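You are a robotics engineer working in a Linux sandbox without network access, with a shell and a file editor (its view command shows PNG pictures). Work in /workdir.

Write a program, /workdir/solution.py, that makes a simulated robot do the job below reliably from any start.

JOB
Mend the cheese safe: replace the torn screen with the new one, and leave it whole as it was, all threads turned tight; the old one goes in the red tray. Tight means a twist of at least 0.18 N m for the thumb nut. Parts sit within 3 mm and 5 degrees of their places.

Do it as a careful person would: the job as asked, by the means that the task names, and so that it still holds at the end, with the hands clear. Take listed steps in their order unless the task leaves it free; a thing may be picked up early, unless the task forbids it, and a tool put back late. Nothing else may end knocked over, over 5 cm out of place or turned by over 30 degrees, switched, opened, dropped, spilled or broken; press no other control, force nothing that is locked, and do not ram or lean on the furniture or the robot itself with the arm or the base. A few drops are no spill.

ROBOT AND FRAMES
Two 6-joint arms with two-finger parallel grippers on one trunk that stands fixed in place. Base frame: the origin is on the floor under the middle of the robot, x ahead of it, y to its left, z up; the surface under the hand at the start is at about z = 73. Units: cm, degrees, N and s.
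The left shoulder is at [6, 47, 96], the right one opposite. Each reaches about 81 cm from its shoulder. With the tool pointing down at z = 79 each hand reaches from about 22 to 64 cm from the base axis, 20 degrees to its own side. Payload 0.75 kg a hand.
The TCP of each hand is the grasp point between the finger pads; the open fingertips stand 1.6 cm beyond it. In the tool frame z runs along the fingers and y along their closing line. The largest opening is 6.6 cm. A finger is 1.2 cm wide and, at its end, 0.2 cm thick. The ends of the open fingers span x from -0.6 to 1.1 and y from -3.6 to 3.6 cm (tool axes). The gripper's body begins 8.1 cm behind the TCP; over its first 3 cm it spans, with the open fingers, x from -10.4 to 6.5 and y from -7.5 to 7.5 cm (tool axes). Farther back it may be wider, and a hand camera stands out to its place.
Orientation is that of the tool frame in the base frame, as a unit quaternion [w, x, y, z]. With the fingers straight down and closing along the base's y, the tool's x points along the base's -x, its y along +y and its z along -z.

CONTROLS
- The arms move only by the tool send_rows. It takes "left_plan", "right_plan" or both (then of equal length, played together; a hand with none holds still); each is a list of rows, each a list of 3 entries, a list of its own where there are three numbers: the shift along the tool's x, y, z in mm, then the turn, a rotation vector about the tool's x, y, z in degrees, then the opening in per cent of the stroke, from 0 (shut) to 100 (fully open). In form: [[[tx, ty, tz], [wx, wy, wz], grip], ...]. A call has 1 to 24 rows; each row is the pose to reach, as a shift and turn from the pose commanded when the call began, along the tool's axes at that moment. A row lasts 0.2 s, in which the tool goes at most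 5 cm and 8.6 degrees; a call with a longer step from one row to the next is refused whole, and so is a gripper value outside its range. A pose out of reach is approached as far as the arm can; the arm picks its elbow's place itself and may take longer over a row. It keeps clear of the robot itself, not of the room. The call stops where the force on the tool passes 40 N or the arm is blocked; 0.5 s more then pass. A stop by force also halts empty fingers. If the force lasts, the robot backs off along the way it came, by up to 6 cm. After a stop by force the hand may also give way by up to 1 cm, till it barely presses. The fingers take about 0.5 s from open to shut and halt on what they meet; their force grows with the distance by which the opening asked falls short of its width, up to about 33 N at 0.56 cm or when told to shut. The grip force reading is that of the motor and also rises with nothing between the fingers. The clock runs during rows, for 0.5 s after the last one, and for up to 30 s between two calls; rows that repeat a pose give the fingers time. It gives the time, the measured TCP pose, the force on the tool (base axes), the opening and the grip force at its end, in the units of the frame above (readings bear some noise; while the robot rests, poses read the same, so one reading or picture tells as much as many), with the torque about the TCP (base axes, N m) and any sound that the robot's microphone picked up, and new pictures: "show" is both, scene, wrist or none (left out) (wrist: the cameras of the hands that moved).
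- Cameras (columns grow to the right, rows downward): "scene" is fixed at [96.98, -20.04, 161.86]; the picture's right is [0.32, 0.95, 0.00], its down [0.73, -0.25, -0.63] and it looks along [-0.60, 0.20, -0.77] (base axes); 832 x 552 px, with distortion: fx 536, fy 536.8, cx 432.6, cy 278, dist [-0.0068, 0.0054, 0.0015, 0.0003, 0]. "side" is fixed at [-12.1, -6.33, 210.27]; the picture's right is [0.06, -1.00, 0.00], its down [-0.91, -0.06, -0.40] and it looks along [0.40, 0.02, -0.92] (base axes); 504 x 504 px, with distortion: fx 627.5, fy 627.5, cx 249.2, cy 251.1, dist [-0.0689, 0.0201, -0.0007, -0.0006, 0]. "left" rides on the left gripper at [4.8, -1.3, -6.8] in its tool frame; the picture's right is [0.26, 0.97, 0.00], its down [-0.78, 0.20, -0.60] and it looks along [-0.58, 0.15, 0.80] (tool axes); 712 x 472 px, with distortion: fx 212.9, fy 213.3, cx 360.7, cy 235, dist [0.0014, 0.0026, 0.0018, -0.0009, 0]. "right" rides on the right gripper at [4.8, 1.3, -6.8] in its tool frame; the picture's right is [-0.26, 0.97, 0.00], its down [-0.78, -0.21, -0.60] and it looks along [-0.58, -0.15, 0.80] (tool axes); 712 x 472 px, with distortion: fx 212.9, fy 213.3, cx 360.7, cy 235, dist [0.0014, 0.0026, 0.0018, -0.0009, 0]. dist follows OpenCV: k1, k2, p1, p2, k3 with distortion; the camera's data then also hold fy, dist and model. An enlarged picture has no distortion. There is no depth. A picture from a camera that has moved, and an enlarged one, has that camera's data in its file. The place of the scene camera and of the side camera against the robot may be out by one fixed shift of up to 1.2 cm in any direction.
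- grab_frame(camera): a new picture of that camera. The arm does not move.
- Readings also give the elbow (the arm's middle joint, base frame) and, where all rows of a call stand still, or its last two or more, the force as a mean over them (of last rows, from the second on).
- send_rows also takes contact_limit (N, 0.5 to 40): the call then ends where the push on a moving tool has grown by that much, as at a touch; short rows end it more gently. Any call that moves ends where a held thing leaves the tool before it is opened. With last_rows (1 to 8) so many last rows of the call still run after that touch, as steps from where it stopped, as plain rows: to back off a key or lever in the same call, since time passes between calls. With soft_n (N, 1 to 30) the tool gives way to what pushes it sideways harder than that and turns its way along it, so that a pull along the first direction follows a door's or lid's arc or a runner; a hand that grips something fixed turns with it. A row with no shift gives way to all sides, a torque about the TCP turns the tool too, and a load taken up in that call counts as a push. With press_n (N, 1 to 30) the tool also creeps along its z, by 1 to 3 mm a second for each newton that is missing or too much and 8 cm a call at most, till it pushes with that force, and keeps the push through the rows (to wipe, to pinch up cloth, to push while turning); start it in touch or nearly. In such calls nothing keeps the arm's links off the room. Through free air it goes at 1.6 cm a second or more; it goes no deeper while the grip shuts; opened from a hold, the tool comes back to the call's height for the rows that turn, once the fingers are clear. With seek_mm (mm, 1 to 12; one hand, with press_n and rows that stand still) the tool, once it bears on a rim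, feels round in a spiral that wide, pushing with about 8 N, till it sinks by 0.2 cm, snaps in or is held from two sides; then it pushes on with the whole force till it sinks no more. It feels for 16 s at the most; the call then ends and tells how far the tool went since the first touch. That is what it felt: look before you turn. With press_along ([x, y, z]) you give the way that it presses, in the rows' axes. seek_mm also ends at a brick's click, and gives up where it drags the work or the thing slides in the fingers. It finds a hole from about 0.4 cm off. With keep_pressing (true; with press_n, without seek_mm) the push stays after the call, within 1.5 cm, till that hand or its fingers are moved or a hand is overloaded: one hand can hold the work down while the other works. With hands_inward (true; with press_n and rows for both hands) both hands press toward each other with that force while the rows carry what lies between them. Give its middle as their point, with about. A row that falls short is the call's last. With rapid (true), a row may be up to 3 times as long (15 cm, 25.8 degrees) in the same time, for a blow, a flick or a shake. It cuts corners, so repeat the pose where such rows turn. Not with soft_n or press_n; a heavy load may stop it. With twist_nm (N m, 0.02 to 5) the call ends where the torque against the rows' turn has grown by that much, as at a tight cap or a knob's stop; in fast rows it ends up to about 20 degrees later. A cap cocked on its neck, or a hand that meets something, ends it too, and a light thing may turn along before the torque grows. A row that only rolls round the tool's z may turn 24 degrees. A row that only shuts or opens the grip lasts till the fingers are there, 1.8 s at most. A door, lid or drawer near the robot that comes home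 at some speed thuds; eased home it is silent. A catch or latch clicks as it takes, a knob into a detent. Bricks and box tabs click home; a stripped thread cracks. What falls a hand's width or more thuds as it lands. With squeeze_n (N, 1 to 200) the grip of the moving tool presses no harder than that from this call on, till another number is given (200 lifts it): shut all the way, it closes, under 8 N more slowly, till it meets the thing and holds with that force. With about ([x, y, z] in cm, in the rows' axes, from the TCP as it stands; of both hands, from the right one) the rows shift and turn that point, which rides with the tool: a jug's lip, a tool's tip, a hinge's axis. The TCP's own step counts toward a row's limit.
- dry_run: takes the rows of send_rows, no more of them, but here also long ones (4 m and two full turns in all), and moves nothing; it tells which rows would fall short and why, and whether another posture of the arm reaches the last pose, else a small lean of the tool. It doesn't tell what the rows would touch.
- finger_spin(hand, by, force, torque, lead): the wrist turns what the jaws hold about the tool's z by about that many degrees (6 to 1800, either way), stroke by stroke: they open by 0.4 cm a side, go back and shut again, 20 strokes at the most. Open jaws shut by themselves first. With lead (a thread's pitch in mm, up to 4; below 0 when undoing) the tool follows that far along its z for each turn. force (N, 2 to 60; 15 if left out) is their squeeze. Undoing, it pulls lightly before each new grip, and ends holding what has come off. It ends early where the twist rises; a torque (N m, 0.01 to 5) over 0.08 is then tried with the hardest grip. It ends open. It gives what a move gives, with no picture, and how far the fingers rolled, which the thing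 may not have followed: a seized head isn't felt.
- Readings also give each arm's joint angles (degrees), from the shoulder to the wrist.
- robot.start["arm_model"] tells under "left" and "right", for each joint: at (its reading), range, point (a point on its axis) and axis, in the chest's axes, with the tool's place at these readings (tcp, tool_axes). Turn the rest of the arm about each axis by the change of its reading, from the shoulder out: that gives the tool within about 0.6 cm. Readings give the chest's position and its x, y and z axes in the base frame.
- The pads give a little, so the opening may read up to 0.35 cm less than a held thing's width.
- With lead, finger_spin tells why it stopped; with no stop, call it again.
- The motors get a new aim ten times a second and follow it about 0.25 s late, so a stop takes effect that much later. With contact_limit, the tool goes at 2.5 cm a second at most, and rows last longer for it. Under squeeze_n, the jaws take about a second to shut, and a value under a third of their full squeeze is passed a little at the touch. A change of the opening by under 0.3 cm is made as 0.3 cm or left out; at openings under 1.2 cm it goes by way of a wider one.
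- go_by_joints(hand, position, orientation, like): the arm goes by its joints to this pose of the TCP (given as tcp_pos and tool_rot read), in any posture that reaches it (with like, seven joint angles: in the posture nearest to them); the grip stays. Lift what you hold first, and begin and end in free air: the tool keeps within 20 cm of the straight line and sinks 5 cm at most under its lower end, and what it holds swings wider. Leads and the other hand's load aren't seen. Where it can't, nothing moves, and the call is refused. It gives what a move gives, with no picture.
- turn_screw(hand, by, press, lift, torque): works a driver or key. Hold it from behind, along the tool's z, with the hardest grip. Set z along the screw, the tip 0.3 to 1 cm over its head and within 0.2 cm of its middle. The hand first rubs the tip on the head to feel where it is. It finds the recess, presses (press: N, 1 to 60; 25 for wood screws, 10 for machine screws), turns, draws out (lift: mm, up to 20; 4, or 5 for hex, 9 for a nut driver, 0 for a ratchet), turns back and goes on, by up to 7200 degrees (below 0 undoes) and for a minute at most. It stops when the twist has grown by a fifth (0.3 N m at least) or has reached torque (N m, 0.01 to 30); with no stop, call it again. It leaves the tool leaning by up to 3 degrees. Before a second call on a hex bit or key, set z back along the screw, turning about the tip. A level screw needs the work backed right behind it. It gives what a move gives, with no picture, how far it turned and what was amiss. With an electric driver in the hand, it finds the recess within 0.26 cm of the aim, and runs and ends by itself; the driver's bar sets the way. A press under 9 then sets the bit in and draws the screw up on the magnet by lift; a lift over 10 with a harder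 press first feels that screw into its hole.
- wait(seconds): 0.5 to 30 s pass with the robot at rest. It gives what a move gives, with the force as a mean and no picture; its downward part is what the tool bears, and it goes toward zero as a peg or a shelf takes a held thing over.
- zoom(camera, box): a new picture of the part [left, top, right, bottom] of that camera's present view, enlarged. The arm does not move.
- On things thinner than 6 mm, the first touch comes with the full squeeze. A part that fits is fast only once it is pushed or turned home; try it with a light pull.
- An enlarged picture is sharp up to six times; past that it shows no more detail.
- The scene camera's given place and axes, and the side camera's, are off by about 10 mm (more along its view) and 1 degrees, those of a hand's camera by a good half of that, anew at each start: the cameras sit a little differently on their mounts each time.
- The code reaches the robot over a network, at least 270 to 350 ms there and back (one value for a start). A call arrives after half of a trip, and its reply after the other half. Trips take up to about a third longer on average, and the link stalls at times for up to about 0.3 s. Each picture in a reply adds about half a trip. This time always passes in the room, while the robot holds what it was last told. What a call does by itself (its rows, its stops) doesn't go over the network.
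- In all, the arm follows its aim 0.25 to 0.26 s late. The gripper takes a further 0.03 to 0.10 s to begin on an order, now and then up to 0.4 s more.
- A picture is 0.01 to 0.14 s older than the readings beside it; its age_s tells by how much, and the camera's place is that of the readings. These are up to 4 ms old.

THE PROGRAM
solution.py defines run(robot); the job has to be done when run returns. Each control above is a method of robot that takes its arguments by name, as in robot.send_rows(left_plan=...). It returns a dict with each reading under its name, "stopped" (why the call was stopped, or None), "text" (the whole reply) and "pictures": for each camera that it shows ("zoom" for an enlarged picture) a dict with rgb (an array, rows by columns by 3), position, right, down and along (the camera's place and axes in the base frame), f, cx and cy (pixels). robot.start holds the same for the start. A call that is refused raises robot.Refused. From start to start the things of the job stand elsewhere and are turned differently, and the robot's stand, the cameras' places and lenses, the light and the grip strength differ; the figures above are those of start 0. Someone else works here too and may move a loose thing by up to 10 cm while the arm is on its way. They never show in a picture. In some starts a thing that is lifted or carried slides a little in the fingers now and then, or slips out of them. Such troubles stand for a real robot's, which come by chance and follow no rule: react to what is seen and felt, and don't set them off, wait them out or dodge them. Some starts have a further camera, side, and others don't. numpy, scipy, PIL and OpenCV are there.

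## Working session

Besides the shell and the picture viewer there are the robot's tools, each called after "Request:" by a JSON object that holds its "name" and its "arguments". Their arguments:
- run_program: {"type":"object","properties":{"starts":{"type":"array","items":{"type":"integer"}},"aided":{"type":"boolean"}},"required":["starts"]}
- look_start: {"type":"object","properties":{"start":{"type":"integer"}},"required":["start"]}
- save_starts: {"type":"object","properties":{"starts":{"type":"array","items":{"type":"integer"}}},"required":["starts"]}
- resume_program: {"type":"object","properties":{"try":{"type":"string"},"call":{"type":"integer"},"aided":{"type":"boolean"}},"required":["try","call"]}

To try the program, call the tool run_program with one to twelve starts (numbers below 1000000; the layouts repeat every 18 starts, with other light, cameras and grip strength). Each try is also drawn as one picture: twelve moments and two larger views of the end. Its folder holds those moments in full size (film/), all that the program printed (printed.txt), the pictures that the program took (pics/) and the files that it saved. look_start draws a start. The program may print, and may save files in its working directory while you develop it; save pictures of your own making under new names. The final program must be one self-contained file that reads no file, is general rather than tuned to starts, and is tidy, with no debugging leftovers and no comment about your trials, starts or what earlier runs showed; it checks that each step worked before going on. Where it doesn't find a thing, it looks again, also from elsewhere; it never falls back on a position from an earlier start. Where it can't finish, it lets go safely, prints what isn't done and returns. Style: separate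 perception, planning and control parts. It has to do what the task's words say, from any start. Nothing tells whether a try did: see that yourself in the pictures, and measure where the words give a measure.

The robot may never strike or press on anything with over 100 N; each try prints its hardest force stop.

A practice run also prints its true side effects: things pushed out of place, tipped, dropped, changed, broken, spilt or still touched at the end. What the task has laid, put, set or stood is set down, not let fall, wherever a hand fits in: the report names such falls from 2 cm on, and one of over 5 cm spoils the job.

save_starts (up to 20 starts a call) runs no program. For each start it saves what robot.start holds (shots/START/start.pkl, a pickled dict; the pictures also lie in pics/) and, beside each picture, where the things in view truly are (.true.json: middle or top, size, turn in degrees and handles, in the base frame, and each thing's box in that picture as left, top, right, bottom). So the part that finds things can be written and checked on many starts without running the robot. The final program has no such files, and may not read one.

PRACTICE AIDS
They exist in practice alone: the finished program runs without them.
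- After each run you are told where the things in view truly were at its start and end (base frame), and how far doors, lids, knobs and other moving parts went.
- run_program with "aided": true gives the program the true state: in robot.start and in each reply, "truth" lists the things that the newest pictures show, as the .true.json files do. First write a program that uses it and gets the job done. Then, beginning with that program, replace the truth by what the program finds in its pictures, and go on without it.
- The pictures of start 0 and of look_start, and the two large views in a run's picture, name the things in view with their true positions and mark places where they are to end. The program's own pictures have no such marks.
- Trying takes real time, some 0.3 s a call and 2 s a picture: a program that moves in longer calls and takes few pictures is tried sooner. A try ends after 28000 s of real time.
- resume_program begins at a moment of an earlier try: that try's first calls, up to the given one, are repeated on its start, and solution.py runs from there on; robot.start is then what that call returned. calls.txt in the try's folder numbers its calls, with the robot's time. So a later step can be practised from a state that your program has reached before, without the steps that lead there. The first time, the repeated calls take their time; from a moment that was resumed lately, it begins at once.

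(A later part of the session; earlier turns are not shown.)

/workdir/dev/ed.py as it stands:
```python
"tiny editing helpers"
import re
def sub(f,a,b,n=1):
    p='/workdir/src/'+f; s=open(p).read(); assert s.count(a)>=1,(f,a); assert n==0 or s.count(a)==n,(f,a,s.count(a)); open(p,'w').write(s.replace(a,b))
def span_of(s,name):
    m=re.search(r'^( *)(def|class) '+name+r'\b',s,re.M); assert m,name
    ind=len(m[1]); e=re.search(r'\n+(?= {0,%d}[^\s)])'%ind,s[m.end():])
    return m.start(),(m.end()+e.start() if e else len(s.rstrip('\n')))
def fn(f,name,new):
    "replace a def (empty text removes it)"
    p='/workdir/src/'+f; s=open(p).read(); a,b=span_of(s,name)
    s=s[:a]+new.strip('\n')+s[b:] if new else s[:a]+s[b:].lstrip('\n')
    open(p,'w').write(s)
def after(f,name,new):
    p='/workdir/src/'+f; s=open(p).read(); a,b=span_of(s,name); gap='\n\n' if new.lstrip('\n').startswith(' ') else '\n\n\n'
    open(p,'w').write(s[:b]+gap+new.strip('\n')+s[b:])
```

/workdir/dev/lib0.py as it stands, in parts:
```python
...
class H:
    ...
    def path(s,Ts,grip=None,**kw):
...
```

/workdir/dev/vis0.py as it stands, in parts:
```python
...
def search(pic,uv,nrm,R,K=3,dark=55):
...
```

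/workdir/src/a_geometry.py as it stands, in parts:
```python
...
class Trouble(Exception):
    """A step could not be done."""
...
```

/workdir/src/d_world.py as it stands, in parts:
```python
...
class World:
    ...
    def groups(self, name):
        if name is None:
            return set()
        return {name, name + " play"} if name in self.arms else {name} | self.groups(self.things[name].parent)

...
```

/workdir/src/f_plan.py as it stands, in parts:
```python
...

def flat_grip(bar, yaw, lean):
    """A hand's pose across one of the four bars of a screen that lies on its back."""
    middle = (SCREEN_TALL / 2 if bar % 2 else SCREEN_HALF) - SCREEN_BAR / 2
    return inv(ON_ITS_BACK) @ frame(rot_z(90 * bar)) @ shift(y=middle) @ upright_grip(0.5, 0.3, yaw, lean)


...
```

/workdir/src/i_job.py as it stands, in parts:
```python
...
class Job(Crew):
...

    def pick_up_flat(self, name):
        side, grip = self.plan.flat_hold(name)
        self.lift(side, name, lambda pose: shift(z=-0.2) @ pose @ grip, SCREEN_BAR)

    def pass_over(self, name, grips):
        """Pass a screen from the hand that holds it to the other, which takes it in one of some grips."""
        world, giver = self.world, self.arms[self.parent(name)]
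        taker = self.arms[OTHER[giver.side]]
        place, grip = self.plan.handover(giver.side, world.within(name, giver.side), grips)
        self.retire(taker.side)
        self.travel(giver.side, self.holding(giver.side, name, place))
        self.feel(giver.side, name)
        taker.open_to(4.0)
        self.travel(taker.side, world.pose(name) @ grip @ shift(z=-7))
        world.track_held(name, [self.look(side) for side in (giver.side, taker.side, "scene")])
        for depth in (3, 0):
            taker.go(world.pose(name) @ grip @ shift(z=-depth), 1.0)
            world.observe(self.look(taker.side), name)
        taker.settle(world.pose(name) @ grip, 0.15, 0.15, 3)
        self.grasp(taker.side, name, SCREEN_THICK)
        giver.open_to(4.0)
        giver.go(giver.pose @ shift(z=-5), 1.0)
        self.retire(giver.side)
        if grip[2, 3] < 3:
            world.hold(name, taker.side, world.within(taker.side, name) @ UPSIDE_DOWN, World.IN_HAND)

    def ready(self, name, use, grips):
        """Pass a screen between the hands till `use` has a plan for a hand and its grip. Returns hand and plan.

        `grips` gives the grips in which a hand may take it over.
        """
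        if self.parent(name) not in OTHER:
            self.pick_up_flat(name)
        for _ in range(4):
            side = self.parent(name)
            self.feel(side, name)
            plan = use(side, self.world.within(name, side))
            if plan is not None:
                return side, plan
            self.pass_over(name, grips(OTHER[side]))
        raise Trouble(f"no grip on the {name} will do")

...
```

Request:
{"name": "run_program", "arguments": {"starts": [0,3,7,11], "aided": true}}

```text
start 0: the program ran to its end; ended at 412 s after 196 calls; force stops 1, the hardest at 45 N; side effects: none; picture: runs/035_start0/film.png
truly, at the start (base frame, cm): cheese safe middle [45.0, 12.9, 81.8], turned -84.0 degrees; new screen middle [61.1, 23.0, 80.4], turned -96.0 degrees; fly screen middle [45.7, 5.5, 81.6], turned 6.0 degrees; fly screen middle [52.3, 13.6, 81.6], turned -84.0 degrees; fly screen middle [44.2, 20.2, 81.6], turned 6.0 degrees; safe roof middle [45.0, 12.9, 90.2], turned -84.0 degrees; thumb nut middle [36.4, 19.7, 90.0], turned -84.0 degrees; thumb nut middle [53.5, 6.0, 90.0], turned -84.0 degrees; torn screen middle [37.6, 12.1, 81.6], turned -84.0 degrees; scrap tray top [55.4, -27.1, 73.4], turned 88.0 degrees; screen holder middle [61.1, 23.0, 74.5], turned -96.0 degrees; red tray middle [55.4, -27.1, 74.2], turned 88.0 degrees
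truly, at the end (base frame, cm): cheese safe middle [45.0, 12.9, 81.8], turned -84.0 degrees; new screen middle [48.0, 35.4, 73.3], turned -41.0 degrees; fly screen middle [45.7, 5.5, 81.6], turned 6.0 degrees; fly screen middle [52.3, 13.6, 81.6], turned -84.0 degrees; fly screen middle [44.2, 20.2, 81.6], turned 6.0 degrees; safe roof middle [45.0, 12.9, 90.2], turned -84.0 degrees; thumb nut middle [36.4, 19.7, 90.0], turned -84.0 degrees; thumb nut middle [53.5, 6.0, 90.0], turned -84.0 degrees; torn screen middle [37.6, 12.1, 81.6], turned -84.0 degrees; scrap tray top [55.4, -27.1, 73.4], turned 88.0 degrees; screen holder middle [61.3, 22.9, 74.5], turned -97.0 degrees

start 3: the program ran to its end; ended at 325 s after 179 calls; force stops 1, the hardest at 42 N; side effects: none; picture: runs/035_start3/film.png
truly, at the start (base frame, cm): cheese safe middle [45.1, -0.1, 81.8], turned -109.0 degrees; new screen middle [57.4, 27.0, 80.4], turned -122.0 degrees; fly screen middle [42.6, -7.1, 81.6], turned -19.0 degrees; fly screen middle [52.0, -2.5, 81.6], turned -109.0 degrees; fly screen middle [47.5, 6.9, 81.6], turned -19.0 degrees; safe roof middle [45.1, -0.1, 90.2], turned -109.0 degrees; thumb nut middle [40.2, 9.7, 90.0], turned -109.0 degrees; thumb nut middle [49.9, -10.0, 90.0], turned -109.0 degrees; torn screen middle [38.1, 2.3, 81.6], turned -109.0 degrees; scrap tray top [58.2, -24.0, 73.4], turned -99.0 degrees; red tray middle [58.2, -24.0, 74.2], turned -99.0 degrees; screen holder middle [57.4, 27.0, 74.5], turned -122.0 degrees
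truly, at the end (base frame, cm): cheese safe middle [45.1, -0.1, 81.8], turned -109.0 degrees; new screen middle [46.3, 28.8, 73.3], turned 148.0 degrees; fly screen middle [42.6, -7.1, 81.6], turned -19.0 degrees; fly screen middle [52.0, -2.5, 81.6], turned -109.0 degrees; fly screen middle [47.5, 6.9, 81.6], turned -19.0 degrees; safe roof middle [45.1, -0.1, 90.2], turned -109.0 degrees; thumb nut middle [40.2, 9.7, 90.0], turned -109.0 degrees; thumb nut middle [49.9, -10.0, 90.0], turned -109.0 degrees; torn screen middle [38.1, 2.3, 81.6], turned -109.0 degrees; scrap tray top [58.2, -24.0, 73.4], turned -99.0 degrees; screen holder middle [59.5, 26.1, 74.5], turned -120.0 degrees
truly, parts that move: pink pastry box inner wall turns from 90 (shut) to 0 (open) degrees: 0 at the start, 0 to 0 on the way, 0 at the end

start 7: the program ran to its end; ended at 365 s after 193 calls; force stops 0; side effects: none; picture: runs/035_start7/film.png
truly, at the start (base frame, cm): cheese safe middle [42.9, 3.6, 81.8], turned -69.0 degrees; new screen middle [50.7, 31.7, 80.4], turned -74.0 degrees; fly screen middle [45.5, -3.3, 81.6], turned 21.0 degrees; fly screen middle [49.9, 6.2, 81.6], turned -69.0 degrees; fly screen middle [40.3, 10.5, 81.6], turned 21.0 degrees; safe roof middle [42.9, 3.6, 90.2], turned -69.0 degrees; thumb nut middle [33.0, 8.1, 90.0], turned -69.0 degrees; thumb nut middle [52.9, -0.9, 90.0], turned -69.0 degrees; torn screen middle [36.0, 1.0, 81.6], turned -69.0 degrees; scrap tray top [46.3, -22.8, 73.4], turned -103.0 degrees; screen holder middle [50.7, 31.7, 74.5], turned -74.0 degrees; red tray middle [46.3, -22.8, 74.2], turned -103.0 degrees
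truly, at the end (base frame, cm): cheese safe middle [42.9, 3.6, 81.8], turned -69.0 degrees; new screen middle [43.2, 23.8, 73.3], turned -59.0 degrees; fly screen middle [45.5, -3.3, 81.6], turned 21.0 degrees; fly screen middle [49.9, 6.2, 81.6], turned -69.0 degrees; fly screen middle [40.3, 10.5, 81.6], turned 21.0 degrees; safe roof middle [42.9, 3.6, 90.2], turned -69.0 degrees; thumb nut middle [33.0, 8.1, 90.0], turned -69.0 degrees; thumb nut middle [52.9, -0.9, 90.0], turned -69.0 degrees; torn screen middle [36.0, 1.0, 81.6], turned -69.0 degrees; scrap tray top [46.3, -22.8, 73.4], turned -103.0 degrees; screen holder middle [51.9, 32.0, 74.5], turned -67.0 degrees; red tray middle [46.3, -22.8, 74.2], turned -103.0 degrees

start 11: the program crashed; ended at 282 s after 129 calls; force stops 0; side effects: none; picture: runs/035_start11/film.png
truly, at the start (base frame, cm): cheese safe middle [40.9, 3.5, 81.8], turned -114.0 degrees; new screen middle [48.1, 31.0, 80.4], turned -95.0 degrees; fly screen middle [37.8, -3.3, 81.6], turned -24.0 degrees; fly screen middle [47.6, 0.4, 81.6], turned -114.0 degrees; fly screen middle [43.9, 10.2, 81.6], turned -24.0 degrees; safe roof middle [40.9, 3.5, 90.2], turned -114.0 degrees; thumb nut middle [37.0, 13.7, 90.0], turned -114.0 degrees; thumb nut middle [44.7, -6.8, 90.0], turned -114.0 degrees; torn screen middle [34.1, 6.5, 81.6], turned -114.0 degrees; scrap tray top [40.4, -23.4, 73.4], turned -89.0 degrees; red tray middle [40.4, -23.4, 74.2], turned -89.0 degrees
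truly, at the end (base frame, cm): cheese safe middle [40.9, 3.5, 81.8], turned -114.0 degrees; new screen middle [50.7, 52.9, 79.4], turned 10.0 degrees; fly screen middle [37.8, -3.3, 81.6], turned -24.0 degrees; fly screen middle [47.6, 0.4, 81.6], turned -114.0 degrees; fly screen middle [43.9, 10.2, 81.6], turned -24.0 degrees; safe roof middle [40.9, 3.5, 90.2], turned -114.0 degrees; thumb nut middle [37.0, 13.7, 90.0], turned -114.0 degrees; thumb nut middle [44.7, -6.8, 90.0], turned -114.0 degrees; torn screen middle [34.1, 6.5, 81.6], turned -114.0 degrees; scrap tray top [40.4, -23.4, 73.4], turned -89.0 degrees; screen holder middle [48.5, 30.9, 74.5], turned -95.0 degrees; red tray middle [40.4, -23.4, 74.2], turned -89.0 degrees
Traceback (most recent call last):
  File "solution.py", line 12, in run
    job.find_again(name); log(r.tr(name))
    ~~~~~~~~~~~~~~^^^^^^
  File "/workdir/src/i_job.py", line 103, in find_again
    self.find_near(name, inv(world.pose("table")) @ last)
    ~~~~~~~~~~~~~~^^^^^^^^^^^^^^^^^^^^^^^^^^^^^^^^^^^^^^^
  File "/workdir/src/i_job.py", line 116, in find_near
    self.find(name, ROOFED_SAFE if roofed else shape, areas, spread, [footing(last, shape, level)])
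    ~~~~~~~~~^^^^^^^^^^^^^^^^^^^^^^^^^^^^^^^^^^^^^^^^^^^^^^^^^^^^^^^^^^^^^^^^^^^^^^^^^^^^^^^^^^^^^^
  File "/workdir/src/h_crew.py", line 73, in find
    raise Trouble(f"the {name} was not found")
core.Trouble: the new screen was not found
```

```bash
cd /workdir && cp solution.py dev/flat1.py; cp bak/solution_033.py solution.py; for s in 0 3 7; do echo "### $s"; sed -n '/^== flat/,$p' runs/035_start$s/log.txt | grep -v "     see\|^ck\|^over" | sed 's/  */ /g; s/Tq\[[^]]*\]//; s/ q\[.*//; s/\[ /[/g' | cut -c1-150 | grep -v "^\[new\| found \|stops so" ; done | head -70
```

```text
### 0
== flat n120 t257.7 real 0
tip 1.0978955386793667 tilt of hand 0.16789295814953675
down n129 t273.4 P[41.57 38.99 75.41] F[-9.9 1.9 16.1]  o3.11 g0.1
deep 0.0 tip 0.724240020900951 [new screen [46.9, 35.4, 73.3] -36.0 90]
n131 t275.6 grasp new screen left 0.0 23.7
SETBACK Moved('the new screen is not where it was') [new screen [46.7, 35.9, 73.3] -35.0 90]
tip 1.300503653568083 tilt of hand 0.11087481808297639
down n150 t317.3 P[41.7 39.3 75.41] F[-5.5 1.5 15.6]  o3.13 g0.0
deep 0.3 tip 0.7122731781440774 [new screen [46.9, 35.9, 73.3] -35.0 90]
n152 t319.5 grasp new screen left 0.0 22.5
SETBACK Moved('the new screen is not where it was') [new screen [46.7, 35.9, 73.3] -37.0 90]
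tip 1.2440437026326423 tilt of hand 0.04633958795284343
down n171 t361.8 P[42.16 39.39 75.42] F[-10.1 2.9 23.9]  o3.11 g0.1
deep 0.6 tip 0.7126888051377134 [new screen [47.2, 35.8, 73.3] -37.0 90]
n173 t364.0 grasp new screen left 0.0 24.1
SETBACK Moved('the new screen is not where it was') [new screen [47.3, 35.6, 73.3] -39.0 90]
tip 1.1400234816783226 tilt of hand 0.22298605652727588
down n191 t405.2 P[42.99 39.29 75.39] F[-12.8 4.7 27.5]  o3.11 g0.1
deep 1.0 tip 0.6787747304598344 [new screen [47.9, 35.5, 73.3] -39.0 90]
 !! call 193 send_rows {'stopped': 'stopped in row 1 (left hand): the force on the tool passed its limit at 45 N (the readings are from after the stop
SETBACK Stopped('the left arm stopped in row 1 (left hand): the force on the tool passed its limit at 45 N (the readings are from after the stop); the
### 3
== flat n100 t184.5 real 0
tip 0.7490314284850725 tilt of hand 5.802470678884021
down n108 t198.6 P[46.11 35.83 74.67] F[-6.3 2.8 5.4]  o3.19 g0.2
deep 0.0 tip 0.14800949642821415 [new screen [43.6, 30.7, 73.3] 149.0 90]
n110 t200.7 grasp new screen left 0.0 25.3
SETBACK Moved('the new screen is not where it was') [new screen [43.4, 30.2, 73.3] 148.0 90]
 !! call 130 send_rows {'stopped': 'stopped in row 1 (left hand): the force on the tool passed its limit at 42 N (the readings are from after the stop
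SETBACK Stopped('the left arm stopped in row 1 (left hand): the force on the tool passed its limit at 42 N (the readings are from after the stop); the
tip 1.0870497115275193 tilt of hand 6.785226167205138
down n142 t254.0 P[50. 33.84 75.64] F[-2.5 -0.4 3.1]  o3.19 g0.0
deep 0.6 tip 1.183451140300901 [new screen [46.5, 29.3, 73.3] 148.0 90]
n144 t256.1 grasp new screen left 0.0 26.2
SETBACK Moved('the new screen is not where it was') [new screen [46.0, 28.9, 73.3] 147.0 90]
tip 1.3213463088611581 tilt of hand 0.9370227115130092
down n164 t290.1 P[41.86 31.81 75.11] F[-11.1 3.4 21.7]  o3.1 g0.0
deep 1.0 tip 0.6651092237190332 [new screen [46.4, 28.7, 73.3] 147.0 90]
n166 t292.2 grasp new screen left 0.0 24.6
SETBACK Moved('the new screen is not where it was') [new screen [46.4, 28.8, 73.3] 148.0 90]
### 7
== flat n104 t195.9 real 0
tip 2.075666704307731 tilt of hand 11.391557074639735
down n112 t211.1 P[35.92 34.33 75.93] F[-2.6 0.6 11.3]  o3.18 g0.1
deep 0.0 tip 1.32230839107135 [new screen [40.2, 29.4, 75.5] -53.0 90]
n114 t213.3 grasp new screen left 0.0 25.3
SETBACK Moved('the new screen is not where it was') [new screen [39.9, 28.4, 75.1] -55.0 90]
tip 2.49290102227517 tilt of hand 14.58738514256143
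down n137 t263.1 P[35.69 33.19 76.02] F[-4.8 2.9 4. ]  o3.18 g0.1
deep 0.3 tip 1.3943963323880013 [new screen [39.4, 28.2, 74.8] -57.0 90]
n139 t265.4 grasp new screen left 0.0 25.2
SETBACK Moved('the new screen is not where it was') [new screen [39.4, 28.0, 73.3] -57.0 90]
tip 1.0771923656835016 tilt of hand 0.10943203744156449
down n159 t300.2 P[36.21 33.26 75.11] F[-5.1 2.6 29.9]  o3.08 g0.2
deep 0.6 tip 0.5100785966526049 [new screen [39.6, 27.9, 73.3] -57.0 90]
n161 t307.0 grasp new screen left 0.28 32.7
SETBACK Moved('the new screen is not where it was') [new screen [40.8, 26.3, 73.3] -58.0 90]
tip 1.0561227688116253 tilt of hand 0.6058938521768198
down n180 t340.5 P[38.05 31.37 75.07] F[-12.4 7.4 33.2]  o3.08 g0.1
deep 1.0 tip 0.48111678343261643 [new screen [41.6, 25.8, 73.3] -58.0 90]
n182 t343.3 grasp new screen left 0.07 32.6
SETBACK Moved('the new screen is not where it was') [new screen [43.1, 23.9, 73.3] -59.0 90]
```

```bash
cd /workdir && python - <<'E'
import sys; sys.path.insert(0,'dev')
from ed import *
fn('i_job.py','pick_up_flat','')
s=open('src/i_job.py').read(); s=s.replace('\n\ndef pass_over','\n\n    def pass_over'); open('src/i_job.py','w').write(s)
sub('i_job.py','''            self.pick_up_flat(name)
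''','''            raise Trouble(f"the {name} has fallen flat, so that the fingers cannot get hold of it")
''')
fn('f_plan.py','flat_hold','')
fn('f_plan.py','flat_grip','')
E
grep -n "SCREEN_BAR\|by_its_faces" src/*.py | cut -c1-150; grep -n -B3 -A1 "def pass_over\|def handover\|def by_its_faces" src/*.py | cut -c1-110
python - <<'E'
import glob,re,numpy as np
for f in sorted(glob.glob('/workdir/runs/03[024]*/log.txt')):
    P=[]
    for l in open(f):
        m=l.startswith('   truth') and re.search(r'cheese safe \[(\S+), (\S+), \S+\] (\S+)',l)
        if m: P.append([float(x) for x in m.groups()])
    if len(P)<11: continue
    P=np.array(P); D=np.diff(P,axis=0)
    print(f.split('/')[-2][:3],f.split('/')[-2][9:],' '.join(f"{k+1}:{np.hypot(*d[:2]):.1f}/{d[2]:.0f}" for k,d in enumerate(D) if np.hypot(*d[:2])>.65 or abs(d[2])>2.5),f"= {np.hypot(*(P[-1]-P[0])[:2]):.1f}/{P[-1,2]-P[0,2]:.0f}")
E
```

```text
src/b_shapes.py:140:SCREEN_THICK, SCREEN_BAR, SCREEN_HALF, SCREEN_TALL, SCREEN_LIFT = 0.68, 1.5, 6.84, 12.9, 14.0
src/f_plan.py:47:def by_its_faces(grip):
src/f_plan.py:389:        if by_its_faces(grip) and grip[2, 3] > SCREEN_TALL - 2:
src/f_plan.py:422:        if norm(askew[:3, 3]) > 3 or not by_its_faces(grip):
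src/f_plan.py-44-    return frame(pointing(90, lean) @ rot_z(roll), (0, along, SCREEN_TALL - 0.75)) @ shift(z=
src/f_plan.py-45-
src/f_plan.py-46-
src/f_plan.py:47:def by_its_faces(grip):
src/f_plan.py-48-    """Whether a grip on a screen pinches its thickness."""
--
src/f_plan.py-393-                    return inv(self.world.pose("safe")) @ pose
src/f_plan.py-394-        return None
src/f_plan.py-395-
src/f_plan.py:396:    def handover(self, giver, grip, grips):
src/f_plan.py-397-        """A screen's pose between the hands, and the one of some grips in which the other h
--
src/i_job.py-475-        self.arms[side].draw_up(height, 0.7 if height > 5 else 0.5)
src/i_job.py-476-        self.feel(side, name)
src/i_job.py-477-
src/i_job.py:478:    def pass_over(self, name, grips):
src/i_job.py-479-        """Pass a screen from the hand that holds it to the other, which takes it in one of s
030 0 2:0.7/-2 9:1.0/-5 10:1.0/6 = 2.1/0
030 1 10:0.8/0 = 0.4/-3
030 12 2:0.8/-4 9:0.7/0 = 0.3/-5
030 13 9:0.6/-3 = 0.8/-4
030 15  = 0.3/-5
030 17 10:0.8/2 = 0.7/-3
030 20  = 0.2/-1
030 21  = 0.2/-1
030 5 10:0.7/0 = 0.7/-3
030 7 2:0.7/0 10:1.7/1 = 1.6/1
030 8 9:1.3/-5 = 1.6/-6
030 9  = 0.0/-3
032 23 9:0.6/-3 = 0.7/-3
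032 25 3:0.6/3 10:1.1/2 = 1.1/6
032 26  = 0.4/-3
032 28 8:0.4/-3 10:0.8/-4 = 1.4/-5
032 30  = 0.7/3
032 32 2:1.3/-2 = 1.6/-4
032 35 9:0.7/-4 10:0.9/-1 = 0.9/-4
034 101 8:0.5/-3 10:0.9/-6 = 1.6/-12
034 113 9:1.0/-5 10:0.7/-2 = 0.7/-9
034 114 3:1.3/6 9:1.0/-5 10:0.8/1 = 1.3/5
034 115 10:0.9/0 = 0.6/4
034 116 3:0.5/-3 = 0.4/-7
034 117 10:0.9/-4 = 0.6/-3
034 122 10:0.8/1 = 1.7/0
```

```bash
cd /workdir && ls && ls dev bak && wc -l src/*.py && grep -n "SCREEN_BAR\|by_its_faces\|DROOPED" src/*.py
```

```text
bak
dev
mont.py
pics
runs
shots
solution.py
src
start0
tab.py
bak:
solution_033.py
src_01
src_02
src_03
src_04
src_05
src_06
src_07
src_08
src_09
src_10

dev:
__pycache__
build.py
core.py
ed.py
ex.py
flat1.py
harness.py
lib0.py
old_control.py
res1.pkl
res2.pkl
short.py
stub.py
t1.py
t10.py
t11.py
t12.py
t13.py
t14.py
t15.py
t16.py
t17.py
t18.py
t19.py
t2.py
t20.py
t21.py
t22.py
t23.py
t24.py
t25.py
t26.py
t27.py
t28.py
t29.py
t3.py
t30.py
t31.py
t32.py
t33.py
t34.py
t35.py
t36.py
t37.py
t4.py
t41.py
t42.py
t43.py
t44.py
t45.py
t46.py
t47.py
t5.py
t6.py
t7.py
t8.py
t9.py
v.py
vis0.py
   188 src/a_geometry.py
   196 src/b_shapes.py
   233 src/c_picture.py
   288 src/d_world.py
   102 src/e_search.py
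   448 src/f_plan.py
   171 src/g_control.py
   278 src/h_crew.py
   571 src/i_job.py
  2475 total
src/b_shapes.py:140:SCREEN_THICK, SCREEN_BAR, SCREEN_HALF, SCREEN_TALL, SCREEN_LIFT = 0.68, 1.5, 6.84, 12.9, 14.0
src/d_world.py:98:    DROOPED = np.array([0.2, 0.1, 0.2, 6.0, 6.0, 2.0])
src/d_world.py:283:        ways += [(0, self.DROOPED)] * bool(shape is SCREEN and abs(pose[1, 0]) < 0.7)
src/f_plan.py:47:def by_its_faces(grip):
src/f_plan.py:389:        if by_its_faces(grip) and grip[2, 3] > SCREEN_TALL - 2:
src/f_plan.py:422:        if norm(askew[:3, 3]) > 3 or not by_its_faces(grip):
```

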